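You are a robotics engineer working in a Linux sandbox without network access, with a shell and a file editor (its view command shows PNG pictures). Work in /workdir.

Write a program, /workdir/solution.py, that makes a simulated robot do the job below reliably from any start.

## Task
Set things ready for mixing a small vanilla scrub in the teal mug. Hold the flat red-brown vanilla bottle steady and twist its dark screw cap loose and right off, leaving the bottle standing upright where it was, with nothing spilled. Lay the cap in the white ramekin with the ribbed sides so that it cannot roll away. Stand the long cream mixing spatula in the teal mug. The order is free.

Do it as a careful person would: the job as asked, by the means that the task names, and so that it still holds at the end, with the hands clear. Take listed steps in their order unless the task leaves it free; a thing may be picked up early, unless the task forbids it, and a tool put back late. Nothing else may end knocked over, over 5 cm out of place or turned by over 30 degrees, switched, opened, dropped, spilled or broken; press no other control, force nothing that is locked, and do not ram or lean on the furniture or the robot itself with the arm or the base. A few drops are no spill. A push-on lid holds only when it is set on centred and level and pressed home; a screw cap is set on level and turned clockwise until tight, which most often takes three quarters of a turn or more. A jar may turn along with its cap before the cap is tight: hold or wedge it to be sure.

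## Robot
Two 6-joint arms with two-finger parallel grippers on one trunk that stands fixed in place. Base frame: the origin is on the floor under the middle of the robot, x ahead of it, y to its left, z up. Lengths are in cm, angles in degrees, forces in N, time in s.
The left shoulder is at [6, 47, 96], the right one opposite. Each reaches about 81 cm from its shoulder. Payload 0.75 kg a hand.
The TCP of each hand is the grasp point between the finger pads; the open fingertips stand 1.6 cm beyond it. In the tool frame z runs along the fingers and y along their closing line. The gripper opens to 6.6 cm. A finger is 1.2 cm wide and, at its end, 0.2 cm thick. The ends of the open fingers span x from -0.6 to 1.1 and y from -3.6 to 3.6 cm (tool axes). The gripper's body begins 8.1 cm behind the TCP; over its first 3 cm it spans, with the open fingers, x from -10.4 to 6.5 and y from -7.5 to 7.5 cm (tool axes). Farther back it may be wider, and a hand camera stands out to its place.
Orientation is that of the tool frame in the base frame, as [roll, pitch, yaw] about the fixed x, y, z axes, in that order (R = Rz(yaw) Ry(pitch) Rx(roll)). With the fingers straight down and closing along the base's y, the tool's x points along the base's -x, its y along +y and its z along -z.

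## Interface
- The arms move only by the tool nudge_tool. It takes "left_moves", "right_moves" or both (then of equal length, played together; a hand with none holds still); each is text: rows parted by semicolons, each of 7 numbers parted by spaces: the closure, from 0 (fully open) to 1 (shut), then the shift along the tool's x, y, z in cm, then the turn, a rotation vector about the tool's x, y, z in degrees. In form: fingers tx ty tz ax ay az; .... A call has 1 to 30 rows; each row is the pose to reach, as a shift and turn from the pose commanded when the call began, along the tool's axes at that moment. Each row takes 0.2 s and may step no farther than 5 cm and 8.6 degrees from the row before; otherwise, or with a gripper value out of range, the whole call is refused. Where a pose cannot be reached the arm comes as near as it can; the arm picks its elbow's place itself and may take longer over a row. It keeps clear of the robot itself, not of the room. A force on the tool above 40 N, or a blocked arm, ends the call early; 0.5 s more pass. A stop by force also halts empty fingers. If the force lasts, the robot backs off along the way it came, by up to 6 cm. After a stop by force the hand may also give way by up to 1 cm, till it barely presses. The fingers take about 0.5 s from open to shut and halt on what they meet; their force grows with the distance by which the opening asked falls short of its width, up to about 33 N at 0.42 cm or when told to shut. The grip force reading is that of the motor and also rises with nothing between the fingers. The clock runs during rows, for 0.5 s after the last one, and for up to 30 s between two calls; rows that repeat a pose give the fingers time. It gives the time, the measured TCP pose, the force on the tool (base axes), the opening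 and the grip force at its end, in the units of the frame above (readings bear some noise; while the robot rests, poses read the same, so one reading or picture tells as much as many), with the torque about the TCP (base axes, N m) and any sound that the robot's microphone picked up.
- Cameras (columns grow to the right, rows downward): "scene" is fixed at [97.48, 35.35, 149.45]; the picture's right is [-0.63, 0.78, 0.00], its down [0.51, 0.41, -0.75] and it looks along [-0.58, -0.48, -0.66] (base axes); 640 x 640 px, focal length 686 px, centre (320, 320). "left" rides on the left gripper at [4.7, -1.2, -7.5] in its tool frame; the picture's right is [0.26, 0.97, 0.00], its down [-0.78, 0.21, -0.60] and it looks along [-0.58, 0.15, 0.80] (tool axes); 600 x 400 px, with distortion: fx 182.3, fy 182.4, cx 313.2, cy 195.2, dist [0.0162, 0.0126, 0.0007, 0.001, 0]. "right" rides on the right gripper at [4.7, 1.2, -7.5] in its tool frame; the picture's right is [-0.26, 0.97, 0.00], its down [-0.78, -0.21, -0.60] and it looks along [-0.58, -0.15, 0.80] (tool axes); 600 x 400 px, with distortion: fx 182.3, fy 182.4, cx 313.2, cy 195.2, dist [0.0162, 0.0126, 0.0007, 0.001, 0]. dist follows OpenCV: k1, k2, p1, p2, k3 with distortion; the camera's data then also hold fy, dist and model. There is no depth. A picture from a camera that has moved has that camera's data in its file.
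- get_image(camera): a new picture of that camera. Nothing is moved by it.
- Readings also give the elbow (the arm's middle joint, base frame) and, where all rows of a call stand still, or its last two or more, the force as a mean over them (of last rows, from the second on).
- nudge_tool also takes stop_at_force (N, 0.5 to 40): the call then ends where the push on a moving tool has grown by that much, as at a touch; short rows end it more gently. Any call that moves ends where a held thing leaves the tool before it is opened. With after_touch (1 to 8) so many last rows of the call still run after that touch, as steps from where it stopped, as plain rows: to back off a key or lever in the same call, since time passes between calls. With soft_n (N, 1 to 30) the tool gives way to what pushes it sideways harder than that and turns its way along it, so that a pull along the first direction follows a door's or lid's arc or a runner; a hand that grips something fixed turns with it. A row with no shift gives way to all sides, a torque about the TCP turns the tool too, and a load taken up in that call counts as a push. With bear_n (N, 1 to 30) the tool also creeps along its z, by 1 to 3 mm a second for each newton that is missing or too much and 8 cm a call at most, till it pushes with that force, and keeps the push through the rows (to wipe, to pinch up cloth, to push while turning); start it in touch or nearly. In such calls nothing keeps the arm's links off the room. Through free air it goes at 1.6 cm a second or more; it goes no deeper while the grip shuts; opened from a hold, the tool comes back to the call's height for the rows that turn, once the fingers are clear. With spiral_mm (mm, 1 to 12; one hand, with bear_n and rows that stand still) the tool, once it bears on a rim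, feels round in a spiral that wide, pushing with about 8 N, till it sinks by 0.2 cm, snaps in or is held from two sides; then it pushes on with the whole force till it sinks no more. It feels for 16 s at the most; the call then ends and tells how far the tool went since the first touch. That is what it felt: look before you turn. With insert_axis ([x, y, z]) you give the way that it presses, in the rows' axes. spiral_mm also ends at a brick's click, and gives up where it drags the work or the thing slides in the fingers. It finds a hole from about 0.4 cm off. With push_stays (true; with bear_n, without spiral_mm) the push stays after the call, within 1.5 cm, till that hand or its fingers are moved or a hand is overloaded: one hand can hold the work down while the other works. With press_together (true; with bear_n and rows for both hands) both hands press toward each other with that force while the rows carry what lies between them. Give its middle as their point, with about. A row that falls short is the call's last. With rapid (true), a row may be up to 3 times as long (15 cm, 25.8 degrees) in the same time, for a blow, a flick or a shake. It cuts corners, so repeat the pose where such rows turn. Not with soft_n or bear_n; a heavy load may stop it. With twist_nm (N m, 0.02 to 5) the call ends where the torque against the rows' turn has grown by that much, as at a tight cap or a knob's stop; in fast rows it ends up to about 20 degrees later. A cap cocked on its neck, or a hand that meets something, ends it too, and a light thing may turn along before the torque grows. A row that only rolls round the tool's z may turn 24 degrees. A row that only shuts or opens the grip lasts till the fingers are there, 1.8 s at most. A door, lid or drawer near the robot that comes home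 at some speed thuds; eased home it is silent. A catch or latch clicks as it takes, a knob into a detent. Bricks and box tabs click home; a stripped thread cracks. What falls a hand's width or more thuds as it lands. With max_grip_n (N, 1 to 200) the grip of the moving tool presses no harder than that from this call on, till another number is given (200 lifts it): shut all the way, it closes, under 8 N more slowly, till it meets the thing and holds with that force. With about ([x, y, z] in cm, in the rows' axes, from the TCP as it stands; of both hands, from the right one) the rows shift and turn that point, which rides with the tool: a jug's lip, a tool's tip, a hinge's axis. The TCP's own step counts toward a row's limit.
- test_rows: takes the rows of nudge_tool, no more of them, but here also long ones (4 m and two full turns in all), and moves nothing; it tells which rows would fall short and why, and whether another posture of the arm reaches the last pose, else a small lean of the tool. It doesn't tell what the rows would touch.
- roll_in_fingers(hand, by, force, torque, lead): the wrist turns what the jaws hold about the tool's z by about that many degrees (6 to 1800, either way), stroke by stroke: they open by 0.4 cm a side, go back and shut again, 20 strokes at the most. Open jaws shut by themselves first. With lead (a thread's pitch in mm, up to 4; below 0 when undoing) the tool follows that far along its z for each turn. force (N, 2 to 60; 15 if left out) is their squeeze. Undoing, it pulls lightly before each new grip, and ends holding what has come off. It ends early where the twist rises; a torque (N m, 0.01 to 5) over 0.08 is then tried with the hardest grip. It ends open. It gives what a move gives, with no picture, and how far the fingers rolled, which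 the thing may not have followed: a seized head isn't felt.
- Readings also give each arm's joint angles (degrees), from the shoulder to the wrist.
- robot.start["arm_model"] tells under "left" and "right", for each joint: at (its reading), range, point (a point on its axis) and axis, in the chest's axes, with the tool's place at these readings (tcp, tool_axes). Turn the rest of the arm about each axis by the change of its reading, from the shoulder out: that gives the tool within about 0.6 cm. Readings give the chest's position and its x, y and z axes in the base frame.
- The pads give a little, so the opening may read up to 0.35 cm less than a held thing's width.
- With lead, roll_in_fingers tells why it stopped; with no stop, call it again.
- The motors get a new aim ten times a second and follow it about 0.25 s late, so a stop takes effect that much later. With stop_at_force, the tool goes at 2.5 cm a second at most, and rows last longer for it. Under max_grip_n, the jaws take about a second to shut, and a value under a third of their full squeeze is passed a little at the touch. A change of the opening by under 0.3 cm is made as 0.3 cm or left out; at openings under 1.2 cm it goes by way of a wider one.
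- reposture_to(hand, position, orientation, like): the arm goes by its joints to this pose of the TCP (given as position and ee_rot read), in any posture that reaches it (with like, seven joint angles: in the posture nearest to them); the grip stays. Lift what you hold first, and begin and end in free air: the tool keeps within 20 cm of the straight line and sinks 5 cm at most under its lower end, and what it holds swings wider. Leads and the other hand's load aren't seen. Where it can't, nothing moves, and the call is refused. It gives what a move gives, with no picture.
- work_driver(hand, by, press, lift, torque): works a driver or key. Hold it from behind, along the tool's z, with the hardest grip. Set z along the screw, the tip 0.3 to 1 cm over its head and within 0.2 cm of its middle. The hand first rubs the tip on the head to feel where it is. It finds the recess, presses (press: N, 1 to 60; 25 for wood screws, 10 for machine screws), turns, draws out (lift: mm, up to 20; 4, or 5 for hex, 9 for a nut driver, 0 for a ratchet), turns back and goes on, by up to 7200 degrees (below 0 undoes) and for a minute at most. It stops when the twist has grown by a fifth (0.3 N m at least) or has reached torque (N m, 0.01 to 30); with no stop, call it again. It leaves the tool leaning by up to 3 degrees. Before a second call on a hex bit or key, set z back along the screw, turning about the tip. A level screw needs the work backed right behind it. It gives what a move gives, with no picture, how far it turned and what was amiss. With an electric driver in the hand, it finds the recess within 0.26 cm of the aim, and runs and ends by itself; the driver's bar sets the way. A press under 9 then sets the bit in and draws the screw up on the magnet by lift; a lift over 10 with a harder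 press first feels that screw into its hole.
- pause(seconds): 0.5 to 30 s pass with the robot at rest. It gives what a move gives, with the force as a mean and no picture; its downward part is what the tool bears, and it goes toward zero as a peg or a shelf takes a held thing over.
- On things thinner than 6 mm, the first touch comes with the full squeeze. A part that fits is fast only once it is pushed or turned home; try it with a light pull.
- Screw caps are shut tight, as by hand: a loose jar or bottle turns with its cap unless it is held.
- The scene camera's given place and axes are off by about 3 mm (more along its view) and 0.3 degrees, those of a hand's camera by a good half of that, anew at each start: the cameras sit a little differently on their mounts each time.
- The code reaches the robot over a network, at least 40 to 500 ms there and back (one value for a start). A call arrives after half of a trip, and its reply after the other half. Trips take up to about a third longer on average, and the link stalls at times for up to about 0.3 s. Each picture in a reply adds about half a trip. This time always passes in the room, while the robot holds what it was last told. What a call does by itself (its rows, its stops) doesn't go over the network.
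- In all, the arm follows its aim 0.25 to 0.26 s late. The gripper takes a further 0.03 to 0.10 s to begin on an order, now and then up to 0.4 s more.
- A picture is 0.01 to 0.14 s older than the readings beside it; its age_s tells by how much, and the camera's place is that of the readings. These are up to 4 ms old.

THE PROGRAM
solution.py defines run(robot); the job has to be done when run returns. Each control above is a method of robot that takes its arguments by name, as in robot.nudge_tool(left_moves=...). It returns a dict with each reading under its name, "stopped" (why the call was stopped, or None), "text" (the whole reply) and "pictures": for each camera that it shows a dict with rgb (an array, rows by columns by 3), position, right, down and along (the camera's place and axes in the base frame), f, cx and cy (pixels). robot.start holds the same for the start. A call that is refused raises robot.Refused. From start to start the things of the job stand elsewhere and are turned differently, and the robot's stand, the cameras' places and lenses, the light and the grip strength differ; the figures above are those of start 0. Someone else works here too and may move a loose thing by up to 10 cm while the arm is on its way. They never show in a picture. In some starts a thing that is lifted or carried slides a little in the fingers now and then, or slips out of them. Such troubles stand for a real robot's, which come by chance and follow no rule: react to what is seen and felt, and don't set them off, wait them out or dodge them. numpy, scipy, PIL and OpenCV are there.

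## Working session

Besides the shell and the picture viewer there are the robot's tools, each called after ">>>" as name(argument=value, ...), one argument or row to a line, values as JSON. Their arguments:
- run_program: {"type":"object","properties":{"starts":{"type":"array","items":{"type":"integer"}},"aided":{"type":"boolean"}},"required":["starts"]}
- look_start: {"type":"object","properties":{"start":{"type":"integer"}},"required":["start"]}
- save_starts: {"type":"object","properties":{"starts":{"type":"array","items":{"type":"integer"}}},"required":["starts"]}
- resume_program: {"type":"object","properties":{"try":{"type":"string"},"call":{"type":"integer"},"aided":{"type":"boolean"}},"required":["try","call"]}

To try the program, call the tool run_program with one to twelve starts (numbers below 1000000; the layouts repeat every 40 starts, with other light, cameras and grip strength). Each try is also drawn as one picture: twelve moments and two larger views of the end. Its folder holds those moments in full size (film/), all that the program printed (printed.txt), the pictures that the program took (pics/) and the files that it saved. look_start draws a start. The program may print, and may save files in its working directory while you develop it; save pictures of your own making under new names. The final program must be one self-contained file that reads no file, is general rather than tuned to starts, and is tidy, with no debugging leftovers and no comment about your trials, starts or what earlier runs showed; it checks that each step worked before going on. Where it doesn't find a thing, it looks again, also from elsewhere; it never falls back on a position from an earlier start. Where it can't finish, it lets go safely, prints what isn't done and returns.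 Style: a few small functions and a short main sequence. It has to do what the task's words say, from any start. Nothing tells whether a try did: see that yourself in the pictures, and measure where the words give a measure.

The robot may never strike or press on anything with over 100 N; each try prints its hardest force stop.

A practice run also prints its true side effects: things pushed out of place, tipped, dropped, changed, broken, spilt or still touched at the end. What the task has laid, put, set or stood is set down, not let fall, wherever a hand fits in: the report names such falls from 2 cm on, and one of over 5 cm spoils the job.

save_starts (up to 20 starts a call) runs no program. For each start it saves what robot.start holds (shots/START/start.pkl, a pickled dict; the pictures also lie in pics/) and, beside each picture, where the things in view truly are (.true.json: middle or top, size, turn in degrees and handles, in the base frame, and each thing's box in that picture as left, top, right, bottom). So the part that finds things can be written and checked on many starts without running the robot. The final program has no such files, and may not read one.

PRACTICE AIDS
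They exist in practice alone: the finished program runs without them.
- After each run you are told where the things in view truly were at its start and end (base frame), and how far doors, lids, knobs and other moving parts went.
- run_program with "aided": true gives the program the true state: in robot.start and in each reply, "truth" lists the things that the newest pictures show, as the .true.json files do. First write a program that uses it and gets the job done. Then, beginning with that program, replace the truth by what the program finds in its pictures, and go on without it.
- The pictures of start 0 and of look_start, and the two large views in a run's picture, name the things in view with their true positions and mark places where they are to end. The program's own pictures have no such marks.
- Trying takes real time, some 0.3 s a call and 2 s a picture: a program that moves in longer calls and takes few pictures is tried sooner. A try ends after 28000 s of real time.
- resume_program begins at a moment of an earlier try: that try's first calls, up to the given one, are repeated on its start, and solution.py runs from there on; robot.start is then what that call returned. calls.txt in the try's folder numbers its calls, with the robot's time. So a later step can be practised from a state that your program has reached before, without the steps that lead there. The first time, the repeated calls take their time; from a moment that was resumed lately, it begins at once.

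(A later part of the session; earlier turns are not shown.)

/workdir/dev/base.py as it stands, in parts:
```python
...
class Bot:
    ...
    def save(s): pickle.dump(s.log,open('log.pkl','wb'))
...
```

>>> run_program(
  starts=[468,469,479,472,457,441],
)

```text
start 468: the program ran to its end; ended at 313 s after 172 calls; force stops 1, the hardest at 40 N; side effects: none; picture: runs/050_start468/film.png
truly, at the start (base frame, cm): vanilla extract bottle middle [51.8, -2.3, 81.1], turned -153.0 degrees; vanilla cap middle [51.8, -2.3, 85.8], turned -153.0 degrees; table ramekin top [38.4, 1.8, 76.8], turned 76.0 degrees; mixing spatula middle [59.2, 9.7, 76.2], turned 45.0 degrees; mug middle [48.2, -14.0, 80.7], turned 153.0 degrees; ramekin middle [38.4, 1.8, 78.3], turned 76.0 degrees; lid middle [55.9, 17.0, 83.4], turned -25.0 degrees; eucalyptus oil bottle middle [55.9, 17.0, 80.0], turned -25.0 degrees
truly, at the end (base frame, cm): vanilla extract bottle middle [51.7, -2.5, 81.1], turned -152.0 degrees; vanilla cap middle [38.9, 2.5, 77.5], turned -176.0 degrees; table ramekin top [38.4, 1.8, 76.8], turned 76.0 degrees; mixing spatula middle [47.9, -14.2, 83.9], turned -16.0 degrees; mug middle [48.2, -14.0, 80.7], turned 153.0 degrees; lid middle [55.9, 17.0, 83.4], turned -25.0 degrees; eucalyptus oil bottle middle [55.9, 17.0, 80.0], turned -25.0 degrees; gift jar lid middle [64.7, 24.4, 81.1], turned -5.0 degrees; ramekin middle [38.4, 1.8, 78.3], turned 76.0 degrees; small gift jar middle [64.7, 24.4, 78.8], turned -5.0 degrees
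truly, parts that move: dial turns from 0 (shut) to 355 (open) degrees: 0 at the start, 0 to 0 on the way, 0 at the end
Done: the cap is in the ramekin.
Done: the spatula is in the mug.

start 469: the program ran to its end; ended at 691 s after 381 calls; force stops 1, the hardest at 40 N; side effects: none; picture: runs/050_start469/film.png
truly, at the start (base frame, cm): vanilla extract bottle middle [48.4, -6.4, 81.1], turned 131.0 degrees; vanilla cap middle [48.4, -6.4, 85.8], turned 131.0 degrees; table ramekin top [40.2, -0.6, 76.8], turned 93.0 degrees; mixing spatula middle [60.1, 3.8, 76.2], turned -71.0 degrees; mug middle [75.1, -21.0, 80.7], turned -74.0 degrees; ramekin middle [40.2, -0.6, 78.3], turned 93.0 degrees; lid middle [55.9, 17.0, 83.4], turned -25.0 degrees; eucalyptus oil bottle middle [55.9, 17.0, 80.0], turned -25.0 degrees
truly, at the end (base frame, cm): vanilla extract bottle middle [48.2, -6.4, 81.1], turned 130.0 degrees; vanilla cap middle [41.0, -0.5, 77.5], turned -133.0 degrees; table ramekin top [40.2, -0.6, 76.8], turned 93.0 degrees; mixing spatula middle [73.0, -20.5, 83.8], turned 41.0 degrees; mug middle [75.1, -21.0, 80.7], turned -73.0 degrees; lid middle [55.9, 17.0, 83.4], turned -25.0 degrees; eucalyptus oil bottle middle [55.9, 17.0, 80.0], turned -25.0 degrees; gift jar lid middle [64.7, 24.4, 81.1], turned -5.0 degrees; ramekin middle [40.2, -0.6, 78.3], turned 93.0 degrees; small gift jar middle [64.7, 24.4, 78.8], turned -5.0 degrees
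truly, parts that move: dial turns from 0 (shut) to 355 (open) degrees: 0 at the start, 0 to 0 on the way, 0 at the end
Done: the cap is in the ramekin.
Trouble: the left arm was stopped: stopped in row 3 (left hand): the force on the tool passed its limit at 40 N (the readings are from after the stop); the commanded pose is now the measured one
Trouble: the spatula is no longer where it was
Done: the spatula is in the mug.

start 479: the program ran to its end; ended at 494 s after 264 calls; force stops 0; side effects: none; picture: runs/050_start479/film.png
truly, at the start (base frame, cm): vanilla extract bottle middle [51.5, 11.3, 81.1], turned -76.0 degrees; vanilla cap middle [51.5, 11.3, 85.8], turned -76.0 degrees; table ramekin top [32.8, 13.6, 76.8], turned 50.0 degrees; mixing spatula middle [63.3, 18.6, 76.2], turned 43.0 degrees; mug middle [53.6, -9.0, 80.7], turned 78.0 degrees; ramekin middle [32.8, 13.6, 78.3], turned 50.0 degrees; lid middle [48.8, 31.1, 83.4], turned -25.0 degrees; eucalyptus oil bottle middle [48.8, 31.1, 80.0], turned -25.0 degrees; gift jar lid middle [60.4, 25.1, 81.1], turned -45.0 degrees; gift jar lid middle [57.6, 38.6, 81.1], turned -5.0 degrees; small gift jar middle [60.4, 25.1, 78.8], turned -45.0 degrees; small gift jar middle [57.6, 38.6, 78.8], turned -5.0 degrees
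truly, at the end (base frame, cm): vanilla extract bottle middle [51.5, 11.5, 81.1], turned -75.0 degrees; vanilla cap middle [33.5, 13.4, 77.5], turned -151.0 degrees; table ramekin top [32.9, 13.2, 76.8], turned 52.0 degrees; mixing spatula middle [51.2, -10.1, 83.9], turned -22.0 degrees; mug middle [53.6, -9.0, 80.7], turned 78.0 degrees; lid middle [48.8, 31.1, 83.4], turned -25.0 degrees; eucalyptus oil bottle middle [48.8, 31.1, 80.0], turned -25.0 degrees; ramekin middle [32.9, 13.2, 78.3], turned 52.0 degrees; gift jar lid middle [57.6, 38.6, 81.1], turned -5.0 degrees; gift jar lid middle [60.4, 25.1, 81.1], turned -45.0 degrees; small gift jar middle [57.6, 38.6, 78.8], turned -5.0 degrees; small gift jar middle [60.4, 25.1, 78.8], turned -45.0 degrees
Done: the cap is in the ramekin.
Done: the spatula is in the mug.

start 472: the program ran to its end; ended at 354 s after 218 calls; force stops 0; side effects: none; picture: runs/050_start472/film.png
truly, at the start (base frame, cm): vanilla extract bottle middle [48.9, -2.9, 81.1], turned 23.0 degrees; vanilla cap middle [48.9, -2.9, 85.8], turned 23.0 degrees; table ramekin top [41.2, 7.4, 76.8], turned 121.0 degrees; mixing spatula middle [59.2, 9.7, 76.2], turned 45.0 degrees; mug middle [66.8, -22.9, 80.7], turned 170.0 degrees; ramekin middle [41.2, 7.4, 78.3], turned 121.0 degrees; lid middle [55.9, 17.0, 83.4], turned -25.0 degrees; eucalyptus oil bottle middle [55.9, 17.0, 80.0], turned -25.0 degrees
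truly, at the end (base frame, cm): vanilla extract bottle middle [48.8, -2.7, 81.1], turned 22.0 degrees; vanilla cap middle [41.2, 7.0, 77.5], turned -178.0 degrees; table ramekin top [41.2, 7.4, 76.8], turned 121.0 degrees; mixing spatula middle [67.6, -24.9, 83.9], turned 60.0 degrees; mug middle [66.8, -22.9, 80.7], turned 170.0 degrees; lid middle [55.9, 17.0, 83.4], turned -25.0 degrees; ramekin middle [41.2, 7.4, 78.3], turned 121.0 degrees; eucalyptus oil bottle middle [55.9, 17.0, 80.0], turned -25.0 degrees; gift jar lid middle [64.7, 24.4, 81.1], turned -5.0 degrees; small gift jar middle [64.7, 24.4, 78.8], turned -5.0 degrees
truly, parts that move: dial turns from 0 (shut) to 355 (open) degrees: 0 at the start, 0 to 0 on the way, 0 at the end
Done: the cap is in the ramekin.
Done: the spatula is in the mug.

start 457: the program ran to its end; ended at 393 s after 251 calls; force stops 0; side effects: none; picture: runs/050_start457/film.png
truly, at the start (base frame, cm): vanilla extract bottle middle [43.1, -1.6, 81.1], turned 129.0 degrees; vanilla cap middle [43.1, -1.6, 85.8], turned 129.0 degrees; table ramekin top [34.9, 6.2, 76.8], turned 127.0 degrees; mixing spatula middle [50.9, 7.2, 76.2], turned 54.0 degrees; mug middle [61.5, -19.6, 80.7], turned -4.0 degrees; lid middle [48.8, 24.0, 83.4], turned -25.0 degrees; ramekin middle [34.9, 6.2, 78.3], turned 127.0 degrees; eucalyptus oil bottle middle [48.8, 24.0, 80.0], turned -25.0 degrees; gift jar lid middle [60.5, 18.0, 81.1], turned -45.0 degrees; gift jar lid middle [57.6, 31.5, 81.1], turned -5.0 degrees; small gift jar middle [60.5, 18.0, 78.8], turned -45.0 degrees; small gift jar middle [57.6, 31.5, 78.8], turned -5.0 degrees
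truly, at the end (base frame, cm): vanilla extract bottle middle [42.8, -0.9, 81.1], turned 130.0 degrees; vanilla cap middle [35.6, 6.0, 77.5], turned -4.0 degrees; table ramekin top [34.9, 6.2, 76.8], turned 127.0 degrees; mixing spatula middle [58.1, -20.6, 83.9], turned 37.0 degrees; mug middle [61.5, -19.6, 80.7], turned -4.0 degrees; lid middle [48.8, 24.0, 83.4], turned -25.0 degrees; eucalyptus oil bottle middle [48.8, 24.0, 80.0], turned -25.0 degrees; gift jar lid middle [57.6, 31.5, 81.1], turned -5.0 degrees; ramekin middle [34.9, 6.2, 78.3], turned 127.0 degrees; small gift jar middle [57.6, 31.5, 78.8], turned -5.0 degrees; gift jar lid middle [60.5, 18.0, 81.1], turned -45.0 degrees; small gift jar middle [60.5, 18.0, 78.8], turned -45.0 degrees
truly, parts that move: dial turns from 0 (shut) to 355 (open) degrees: 0 at the start, 0 to 0 on the way, 0 at the end
Done: the cap is in the ramekin.
Trouble: the left arm was stopped: stopped in row 5 (left hand): the held thing left the tool; the commanded pose is now the measured one
Done: the spatula is in the mug.

start 441: the program ran to its end; ended at 289 s after 172 calls; force stops 0; side effects: none; picture: runs/050_start441/film.png
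truly, at the start (base frame, cm): vanilla extract bottle middle [45.2, 3.2, 81.1], turned -81.0 degrees; vanilla cap middle [45.2, 3.2, 85.8], turned -81.0 degrees; table ramekin top [34.5, 13.2, 76.8], turned -156.0 degrees; mixing spatula middle [47.5, 18.1, 76.2], turned 132.0 degrees; mug middle [50.5, -9.1, 80.7], turned 164.0 degrees; lid middle [48.8, 24.0, 83.4], turned -25.0 degrees; eucalyptus oil bottle middle [48.8, 24.0, 80.0], turned -25.0 degrees; ramekin middle [34.5, 13.2, 78.3], turned -156.0 degrees; gift jar lid middle [57.6, 31.5, 81.1], turned -5.0 degrees; gift jar lid middle [60.5, 18.0, 81.1], turned -45.0 degrees; small gift jar middle [57.6, 31.5, 78.8], turned -5.0 degrees; small gift jar middle [60.5, 18.0, 78.8], turned -45.0 degrees; lid middle [71.8, 13.1, 83.4], turned -60.0 degrees; tea tree oil bottle middle [71.8, 13.1, 80.0], turned -60.0 degrees; dial middle [67.2, 42.4, 80.8], turned to 0.0 degrees (shut 0.0, open 355.0)
truly, at the end (base frame, cm): vanilla extract bottle middle [45.2, 2.8, 81.1], turned -80.0 degrees; vanilla cap middle [34.9, 14.0, 77.5], turned -92.0 degrees; table ramekin top [34.4, 12.9, 76.8], turned -156.0 degrees; mixing spatula middle [52.8, -11.5, 83.9], turned 99.0 degrees; mug middle [50.5, -9.1, 80.7], turned 164.0 degrees; lid middle [48.8, 24.0, 83.4], turned -25.0 degrees; eucalyptus oil bottle middle [48.8, 24.0, 80.0], turned -25.0 degrees; ramekin middle [34.4, 12.9, 78.3], turned -156.0 degrees; gift jar lid middle [57.6, 31.5, 81.1], turned -5.0 degrees; small gift jar middle [57.6, 31.5, 78.8], turned -5.0 degrees; gift jar lid middle [60.5, 18.0, 81.1], turned -45.0 degrees; small gift jar middle [60.5, 18.0, 78.8], turned -45.0 degrees
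truly, parts that move: dial turns from 0 (shut) to 355 (open) degrees: 0 at the start, 0 to 0 on the way, 0 at the end
Done: the cap is in the ramekin.
Done: the spatula is in the mug.
```

```bash
cd /workdir && md5sum solution.py final_v3.py && ls runs | tail -8 && cat runs/050_start469/printed.txt && cat runs/050_start457/printed.txt
```

```text
aa04d31cb80aa4aaa72099d006a32cab  solution.py
aa04d31cb80aa4aaa72099d006a32cab  final_v3.py
048_start46
049_start41
050_start441
050_start457
050_start468
050_start469
050_start472
050_start479
Done: the cap is in the ramekin.
Trouble: the left arm was stopped: stopped in row 3 (left hand): the force on the tool passed its limit at 40 N (the readings are from after the stop); the commanded pose is now the measured one
Trouble: the spatula is no longer where it was
Done: the spatula is in the mug.
Done: the cap is in the ramekin.
Trouble: the left arm was stopped: stopped in row 5 (left hand): the held thing left the tool; the commanded pose is now the measured one
Done: the spatula is in the mug.
```

View /workdir/runs/050_start469/film.png

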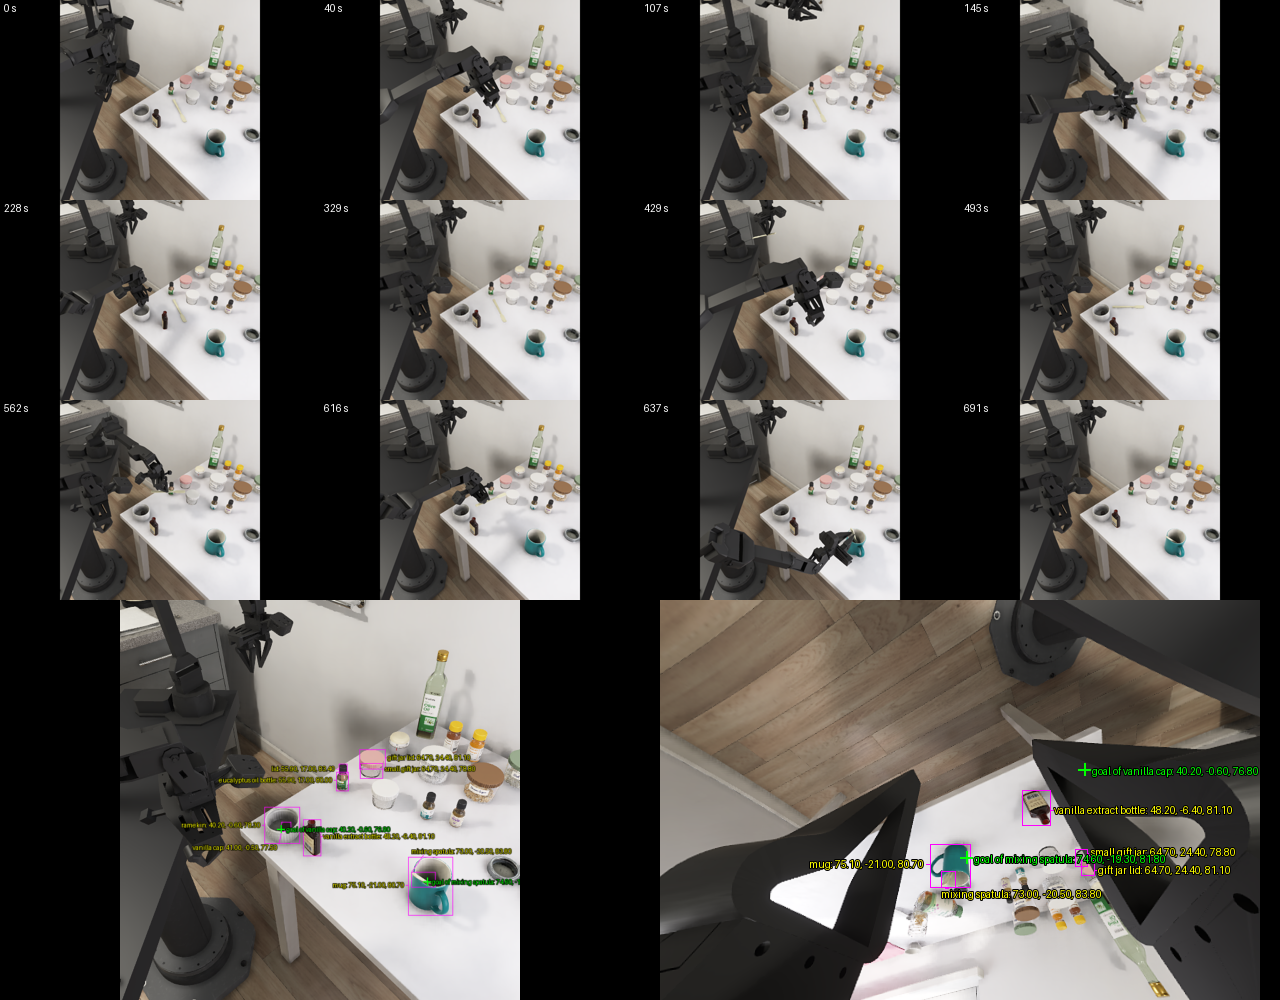

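View /workdir/runs/050_start457/film.png

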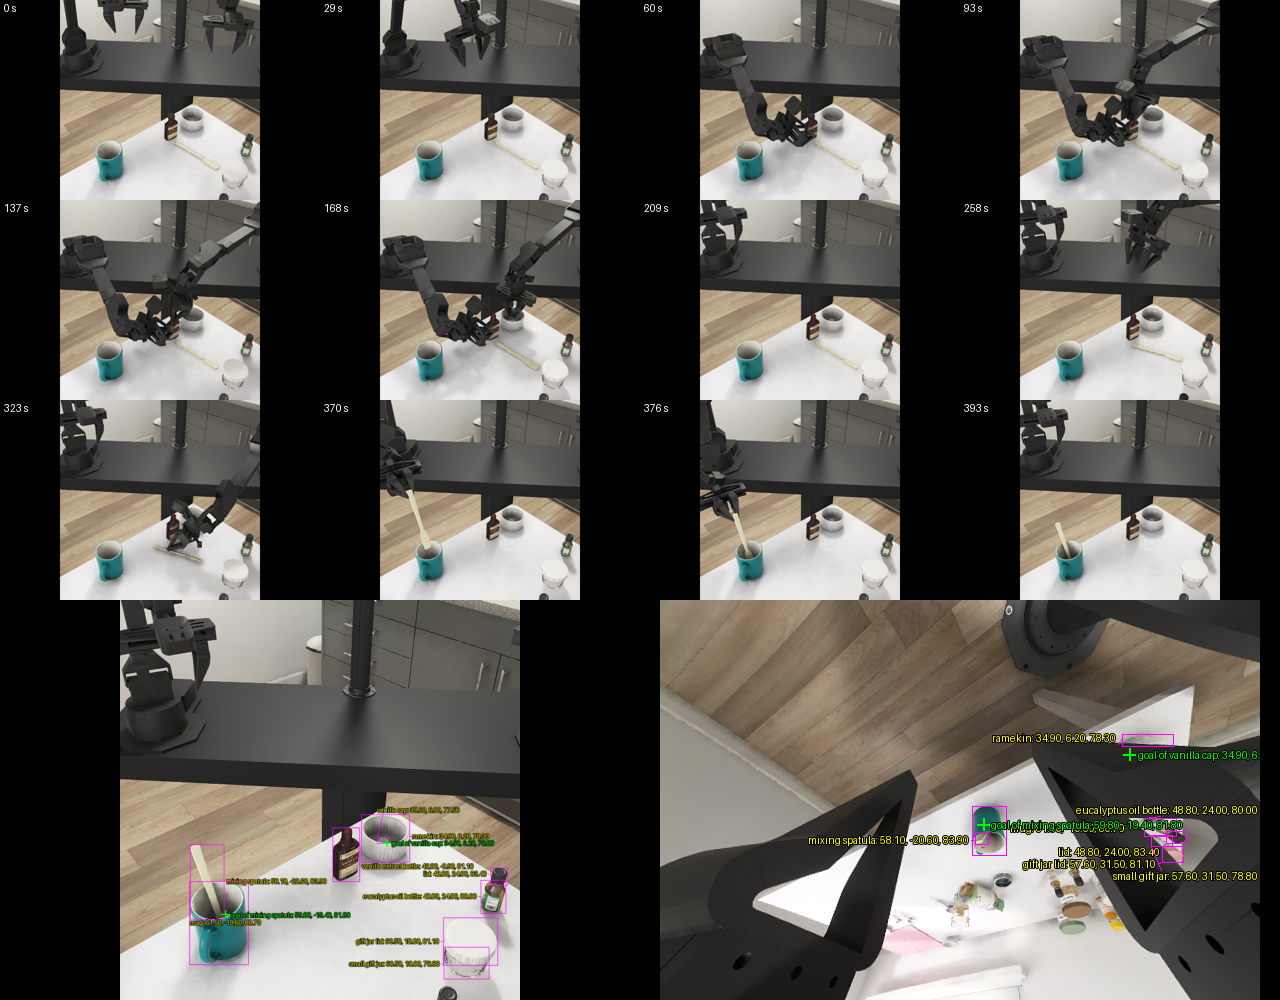

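```bash
cd /workdir && ls runs/050_start457 && grep -n -i "left the tool\|passed its limit" runs/050_start4*/calls.txt | cut -c1-260; sed -n 1,5p runs/050_start457/calls.txt | cut -c1-250
```

```text
calls.txt
film
film.png
pics
printed.txt
solution.py
1 2.7 s nudge_tool
2 3.5 s reposture_to
3 6.2 s nudge_tool
4 7.0 s reposture_to
5 7.1 s get_image
```

>>> run_program(
  starts=[443,446,450,455,463,473],
)

```text
start 443: the program ran to its end; ended at 375 s after 226 calls; force stops 0; side effects: none; picture: runs/051_start443/film.png
truly, at the start (base frame, cm): vanilla extract bottle middle [44.1, 9.8, 81.1], turned -178.0 degrees; vanilla cap middle [44.1, 9.8, 85.8], turned -178.0 degrees; table ramekin top [31.5, 15.6, 76.8], turned 128.0 degrees; mixing spatula middle [58.3, 17.2, 76.2], turned 131.0 degrees; mug middle [61.8, -6.6, 80.7], turned -2.0 degrees; ramekin middle [31.5, 15.6, 78.3], turned 128.0 degrees; lid middle [48.8, 31.1, 83.4], turned -25.0 degrees; eucalyptus oil bottle middle [48.8, 31.1, 80.0], turned -25.0 degrees
truly, at the end (base frame, cm): vanilla extract bottle middle [44.3, 10.0, 81.1], turned -178.0 degrees; vanilla cap middle [32.8, 15.8, 77.5], turned 134.0 degrees; table ramekin top [31.5, 15.6, 76.8], turned 128.0 degrees; mixing spatula middle [61.6, -7.7, 83.9], turned 141.0 degrees; mug middle [61.8, -6.6, 80.7], turned -2.0 degrees; lid middle [48.8, 31.1, 83.4], turned -25.0 degrees; eucalyptus oil bottle middle [48.8, 31.1, 80.0], turned -25.0 degrees; ramekin middle [31.5, 15.6, 78.3], turned 128.0 degrees; gift jar lid middle [57.6, 38.6, 81.1], turned -5.0 degrees; gift jar lid middle [60.4, 25.1, 81.1], turned -45.0 degrees; small gift jar middle [57.6, 38.6, 78.8], turned -5.0 degrees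; small gift jar middle [60.4, 25.1, 78.8], turned -45.0 degrees
Done: the cap is in the ramekin.
Trouble: the spatula is no longer where it was
Done: the spatula is in the mug.

start 446: the program ran to its end; ended at 366 s after 203 calls; force stops 0; side effects: none; picture: runs/051_start446/film.png
truly, at the start (base frame, cm): vanilla extract bottle middle [39.7, 0.3, 81.1], turned -85.0 degrees; vanilla cap middle [39.7, 0.3, 85.8], turned -85.0 degrees; table ramekin top [40.1, 15.0, 76.8], turned 29.0 degrees; mixing spatula middle [48.7, 5.0, 76.2], turned 0.0 degrees; mug middle [43.8, -9.2, 80.7], turned 170.0 degrees; ramekin middle [40.1, 15.0, 78.3], turned 29.0 degrees; lid middle [51.5, 12.5, 83.4], turned -70.0 degrees; eucalyptus oil bottle middle [51.5, 12.5, 80.0], turned -70.0 degrees; lid middle [60.0, -11.5, 83.4], turned -105.0 degrees; gift jar lid middle [55.5, 0.0, 81.1], turned -90.0 degrees; small gift jar middle [55.5, 0.0, 78.8], turned -90.0 degrees; lid middle [63.5, -18.5, 83.4], turned -80.0 degrees; tea tree oil bottle middle [60.0, -11.5, 80.0], turned -105.0 degrees; gift jar lid middle [63.0, 11.5, 81.1], turned -50.0 degrees; small gift jar middle [63.0, 11.5, 78.8], turned -50.0 degrees; lavender oil bottle middle [63.5, -18.5, 80.0], turned -80.0 degrees
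truly, at the end (base frame, cm): vanilla extract bottle middle [39.6, 0.3, 81.1], turned -84.0 degrees; vanilla cap middle [40.3, 14.2, 77.5], turned -162.0 degrees; table ramekin top [40.1, 15.0, 76.8], turned 29.0 degrees; mixing spatula middle [46.0, -11.5, 83.9], turned 103.0 degrees; mug middle [43.8, -9.2, 80.7], turned 170.0 degrees; ramekin middle [40.1, 15.0, 78.3], turned 29.0 degrees; lid middle [51.5, 12.5, 83.4], turned -70.0 degrees; eucalyptus oil bottle middle [51.5, 12.5, 80.0], turned -70.0 degrees; metal screw band middle [58.5, -35.1, 76.8], turned -60.0 degrees; lid middle [63.5, -18.5, 83.4], turned -80.0 degrees; lid middle [60.0, -11.5, 83.4], turned -105.0 degrees; flat metal lid middle [58.5, -35.2, 76.1], turned -76.0 degrees; honey bottle middle [61.6, -45.9, 78.8], turned -66.0 degrees; lavender oil bottle middle [63.5, -18.5, 80.0], turned -80.0 degrees; tea tree oil bottle middle [60.0, -11.5, 80.0], turned -105.0 degrees; gift jar lid middle [63.0, 11.5, 81.1], turned -50.0 degrees
truly, parts that move: dial turns from 0 (shut) to 355 (open) degrees: 0 at the start, 0 to 0 on the way, 0 at the end; honey flip lid turns from 0 (shut) to 165 (open) degrees: 0 at the start, 0 to 0 on the way, 0 at the end
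Done: the cap is in the ramekin.
Done: the spatula is in the mug.

start 450: the program ran to its end; ended at 401 s after 244 calls; force stops 1, the hardest at 51 N; side effects: none; picture: runs/051_start450/film.png
truly, at the start (base frame, cm): vanilla extract bottle middle [46.8, -27.0, 81.1], turned 90.0 degrees; vanilla cap middle [46.8, -27.0, 85.8], turned 90.0 degrees; table ramekin top [34.2, -15.2, 76.8], turned -156.0 degrees; mixing spatula middle [53.7, -20.0, 76.2], turned 0.0 degrees; mug middle [46.5, -42.0, 80.7], turned 34.0 degrees; ramekin middle [34.2, -15.2, 78.3], turned -156.0 degrees; lid middle [56.5, -12.5, 83.4], turned -70.0 degrees; eucalyptus oil bottle middle [56.5, -12.5, 80.0], turned -70.0 degrees; lid middle [65.0, -36.5, 83.4], turned -105.0 degrees
truly, at the end (base frame, cm): vanilla extract bottle middle [46.9, -27.0, 81.1], turned 91.0 degrees; vanilla cap middle [33.5, -15.9, 77.5], turned 47.0 degrees; table ramekin top [34.2, -15.2, 76.8], turned -156.0 degrees; mixing spatula middle [43.6, -44.4, 83.9], turned 46.0 degrees; mug middle [46.5, -42.0, 80.7], turned 34.0 degrees; ramekin middle [34.2, -15.2, 78.3], turned -156.0 degrees; lid middle [56.5, -12.5, 83.4], turned -70.0 degrees; gift jar lid middle [60.5, -25.0, 81.1], turned -90.0 degrees; lid middle [65.0, -36.5, 83.4], turned -105.0 degrees; small gift jar middle [60.5, -25.0, 78.8], turned -90.0 degrees; eucalyptus oil bottle middle [56.5, -12.5, 80.0], turned -70.0 degrees; tea tree oil bottle middle [65.0, -36.5, 80.0], turned -105.0 degrees; lid middle [68.5, -43.5, 83.4], turned -80.0 degrees
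truly, parts that move: dial turns from 0 (shut) to 355 (open) degrees: 0 at the start, 0 to 0 on the way, 0 at the end
Done: the cap is in the ramekin.
Trouble: the spatula is no longer where it was
Done: the spatula is in the mug.

start 455: the program ran to its end; ended at 304 s after 200 calls; force stops 0; side effects: none; picture: runs/051_start455/film.png
truly, at the start (base frame, cm): vanilla extract bottle middle [52.3, 3.3, 81.1], turned -31.0 degrees; vanilla cap middle [52.3, 3.3, 85.8], turned -31.0 degrees; table ramekin top [37.7, 11.8, 76.8], turned -96.0 degrees; mixing spatula middle [51.1, 13.2, 76.2], turned -51.0 degrees; mug middle [56.0, -16.0, 80.7], turned -165.0 degrees; lid middle [48.8, 24.0, 83.4], turned -25.0 degrees; ramekin middle [37.7, 11.8, 78.3], turned -96.0 degrees; eucalyptus oil bottle middle [48.8, 24.0, 80.0], turned -25.0 degrees; gift jar lid middle [60.5, 18.0, 81.1], turned -45.0 degrees; gift jar lid middle [57.6, 31.5, 81.1], turned -5.0 degrees; small gift jar middle [60.5, 18.0, 78.8], turned -45.0 degrees; small gift jar middle [57.6, 31.5, 78.8], turned -5.0 degrees
truly, at the end (base frame, cm): vanilla extract bottle middle [52.2, 3.6, 81.1], turned -30.0 degrees; vanilla cap middle [37.5, 11.6, 77.5], turned 99.0 degrees; table ramekin top [37.6, 11.8, 76.8], turned -96.0 degrees; mixing spatula middle [56.4, -14.1, 83.9], turned -47.0 degrees; mug middle [56.0, -16.0, 80.7], turned -164.0 degrees; lid middle [48.8, 24.0, 83.4], turned -25.0 degrees; eucalyptus oil bottle middle [48.8, 24.0, 80.0], turned -25.0 degrees; ramekin middle [37.6, 11.8, 78.3], turned -96.0 degrees; gift jar lid middle [57.6, 31.5, 81.1], turned -5.0 degrees; small gift jar middle [57.6, 31.5, 78.8], turned -5.0 degrees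; gift jar lid middle [60.5, 18.0, 81.1], turned -45.0 degrees; small gift jar middle [60.5, 18.0, 78.8], turned -45.0 degrees
truly, parts that move: dial turns from 0 (shut) to 355 (open) degrees: 0 at the start, 0 to 0 on the way, 0 at the end
Done: the cap is in the ramekin.
Trouble: the spatula is no longer where it was
Done: the spatula is in the mug.

start 463: the program ran to its end; ended at 406 s after 203 calls; force stops 1, the hardest at 40 N; side effects: none; picture: runs/051_start463/film.png
truly, at the start (base frame, cm): vanilla extract bottle middle [43.6, -4.9, 81.1], turned -41.0 degrees; vanilla cap middle [43.6, -4.9, 85.8], turned -41.0 degrees; table ramekin top [35.1, 2.8, 76.8], turned 121.0 degrees; mixing spatula middle [51.6, 9.5, 76.2], turned 138.0 degrees; mug middle [64.7, -11.5, 80.7], turned 26.0 degrees; lid middle [48.8, 24.0, 83.4], turned -25.0 degrees; ramekin middle [35.1, 2.8, 78.3], turned 121.0 degrees; eucalyptus oil bottle middle [48.8, 24.0, 80.0], turned -25.0 degrees; gift jar lid middle [60.5, 18.0, 81.1], turned -45.0 degrees; gift jar lid middle [57.6, 31.5, 81.1], turned -5.0 degrees; small gift jar middle [60.5, 18.0, 78.8], turned -45.0 degrees; small gift jar middle [57.6, 31.5, 78.8], turned -5.0 degrees
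truly, at the end (base frame, cm): vanilla extract bottle middle [43.9, -4.2, 81.1], turned -40.0 degrees; vanilla cap middle [36.6, 2.6, 77.5], turned 69.0 degrees; table ramekin top [35.3, 2.5, 76.8], turned 121.0 degrees; mixing spatula middle [64.5, -10.9, 83.9], turned -142.0 degrees; mug middle [64.7, -11.5, 80.7], turned 26.0 degrees; lid middle [48.8, 24.0, 83.4], turned -25.0 degrees; eucalyptus oil bottle middle [48.8, 24.0, 80.0], turned -25.0 degrees; gift jar lid middle [57.6, 31.5, 81.1], turned -5.0 degrees; gift jar lid middle [60.5, 18.0, 81.1], turned -45.0 degrees; ramekin middle [35.3, 2.5, 78.3], turned 121.0 degrees; small gift jar middle [60.5, 18.0, 78.8], turned -45.0 degrees
truly, parts that move: dial turns from 0 (shut) to 355 (open) degrees: 0 at the start, 0 to 0 on the way, 0 at the end
Done: the cap is in the ramekin.
Done: the spatula is in the mug.

start 473: the program ran to its end; ended at 334 s after 190 calls; force stops 0; side effects: none; picture: runs/051_start473/film.png
truly, at the start (base frame, cm): vanilla extract bottle middle [46.0, 16.0, 81.1], turned 71.0 degrees; vanilla cap middle [46.0, 16.0, 85.8], turned 71.0 degrees; table ramekin top [32.7, 1.5, 76.8], turned 50.0 degrees; mixing spatula middle [56.5, 8.4, 76.2], turned -43.0 degrees; mug middle [53.0, -11.8, 80.7], turned 154.0 degrees; lid middle [48.8, 24.0, 83.4], turned -25.0 degrees; eucalyptus oil bottle middle [48.8, 24.0, 80.0], turned -25.0 degrees; ramekin middle [32.7, 1.5, 78.3], turned 50.0 degrees; gift jar lid middle [57.6, 31.5, 81.1], turned -5.0 degrees; gift jar lid middle [60.5, 18.0, 81.1], turned -45.0 degrees; small gift jar middle [57.6, 31.5, 78.8], turned -5.0 degrees; small gift jar middle [60.5, 18.0, 78.8], turned -45.0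 degrees; lid middle [71.8, 13.1, 83.4], turned -60.0 degrees; dial middle [67.2, 42.4, 80.8], turned to 0.0 degrees (shut 0.0, open 355.0); tea tree oil bottle middle [71.8, 13.1, 80.0], turned -60.0 degrees; white sugar tub lid middle [76.4, 30.4, 83.2], turned -51.0 degrees
truly, at the end (base frame, cm): vanilla extract bottle middle [46.2, 16.2, 81.1], turned 70.0 degrees; vanilla cap middle [33.1, 1.5, 77.5], turned -101.0 degrees; table ramekin top [32.7, 1.5, 76.8], turned 50.0 degrees; mixing spatula middle [54.5, -10.6, 83.9], turned -84.0 degrees; mug middle [53.0, -11.8, 80.7], turned 154.0 degrees; lid middle [48.8, 24.0, 83.4], turned -25.0 degrees; eucalyptus oil bottle middle [48.8, 24.0, 80.0], turned -25.0 degrees; gift jar lid middle [57.6, 31.5, 81.1], turned -5.0 degrees; small gift jar middle [57.6, 31.5, 78.8], turned -5.0 degrees; gift jar lid middle [60.5, 18.0, 81.1], turned -45.0 degrees; ramekin middle [32.7, 1.5, 78.3], turned 50.0 degrees; small gift jar middle [60.5, 18.0, 78.8], turned -45.0 degrees
truly, parts that move: dial turns from 0 (shut) to 355 (open) degrees: 0 at the start, 0 to 0 on the way, 0 at the end
Done: the cap is in the ramekin.
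Done: the spatula is in the mug.
```

```bash
cd /workdir && md5sum solution.py final_v3.py runs/05[01]_start*/solution.py | awk '{print $1}' | sort | uniq -c && python - <<'E'
from PIL import Image, ImageDraw
import glob
fs=sorted(glob.glob('runs/05[01]_start*/film.png'))
W=Image.new('RGB',(4*400,3*400))
for i,f in enumerate(fs):
    im=Image.open(f).convert('RGB').crop((120,600,520,1000))
    ImageDraw.Draw(im).text((5,5),f.split('/')[1],fill=(255,0,0))
    W.paste(im,((i%4)*400,(i//4)*400))
W.save('dev/ends.png')
print(len(fs))
E
grep -n -i "open(\|pickle\|truth\|imwrite\|\.save(\|notes" solution.py | head; for d in runs/05[01]_start*; do echo "$d: $(grep -c Trouble $d/printed.txt) troubles; $(grep -c Done $d/printed.txt) done"; done
```

```text
     14 aa04d31cb80aa4aaa72099d006a32cab
12
runs/050_start441: 0 troubles; 2 done
runs/050_start457: 1 troubles; 2 done
runs/050_start468: 0 troubles; 2 done
runs/050_start469: 2 troubles; 2 done
runs/050_start472: 0 troubles; 2 done
runs/050_start479: 0 troubles; 2 done
runs/051_start443: 1 troubles; 2 done
runs/051_start446: 0 troubles; 2 done
runs/051_start450: 1 troubles; 2 done
runs/051_start455: 1 troubles; 2 done
runs/051_start463: 0 troubles; 2 done
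runs/051_start473: 0 troubles; 2 done
```

View /workdir/dev/ends.png

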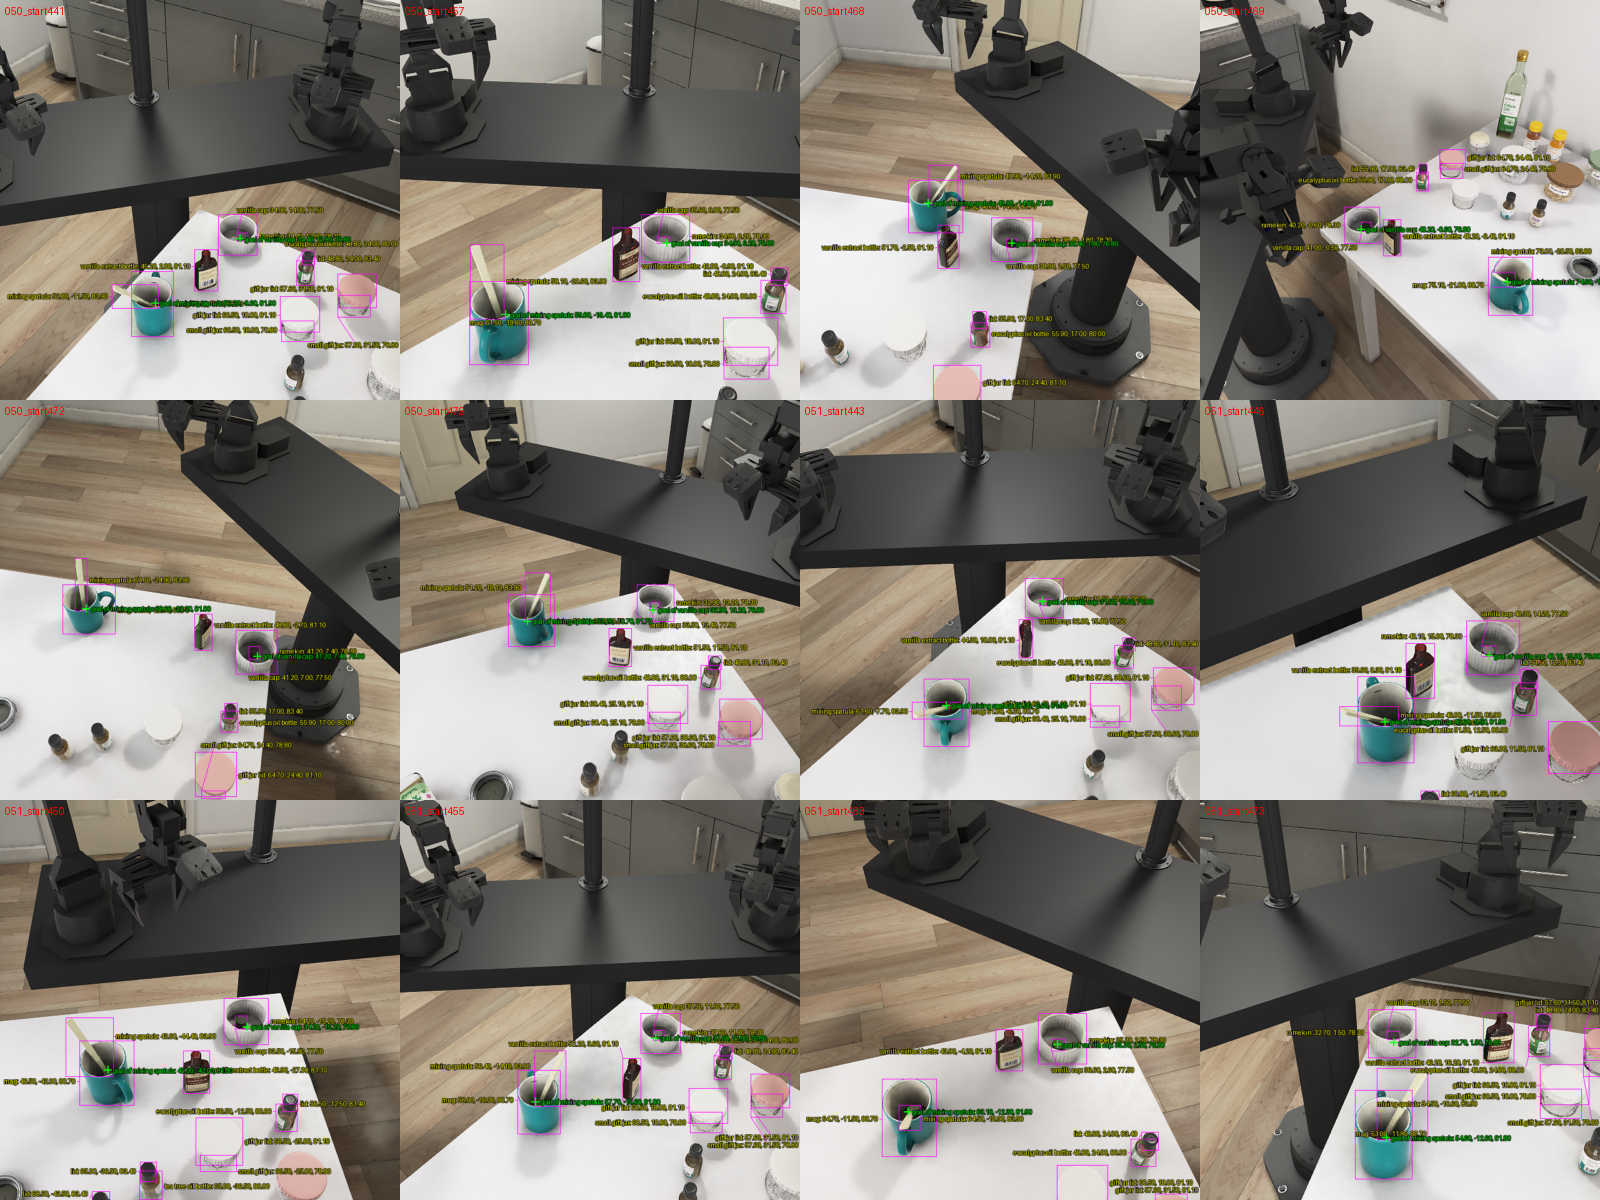

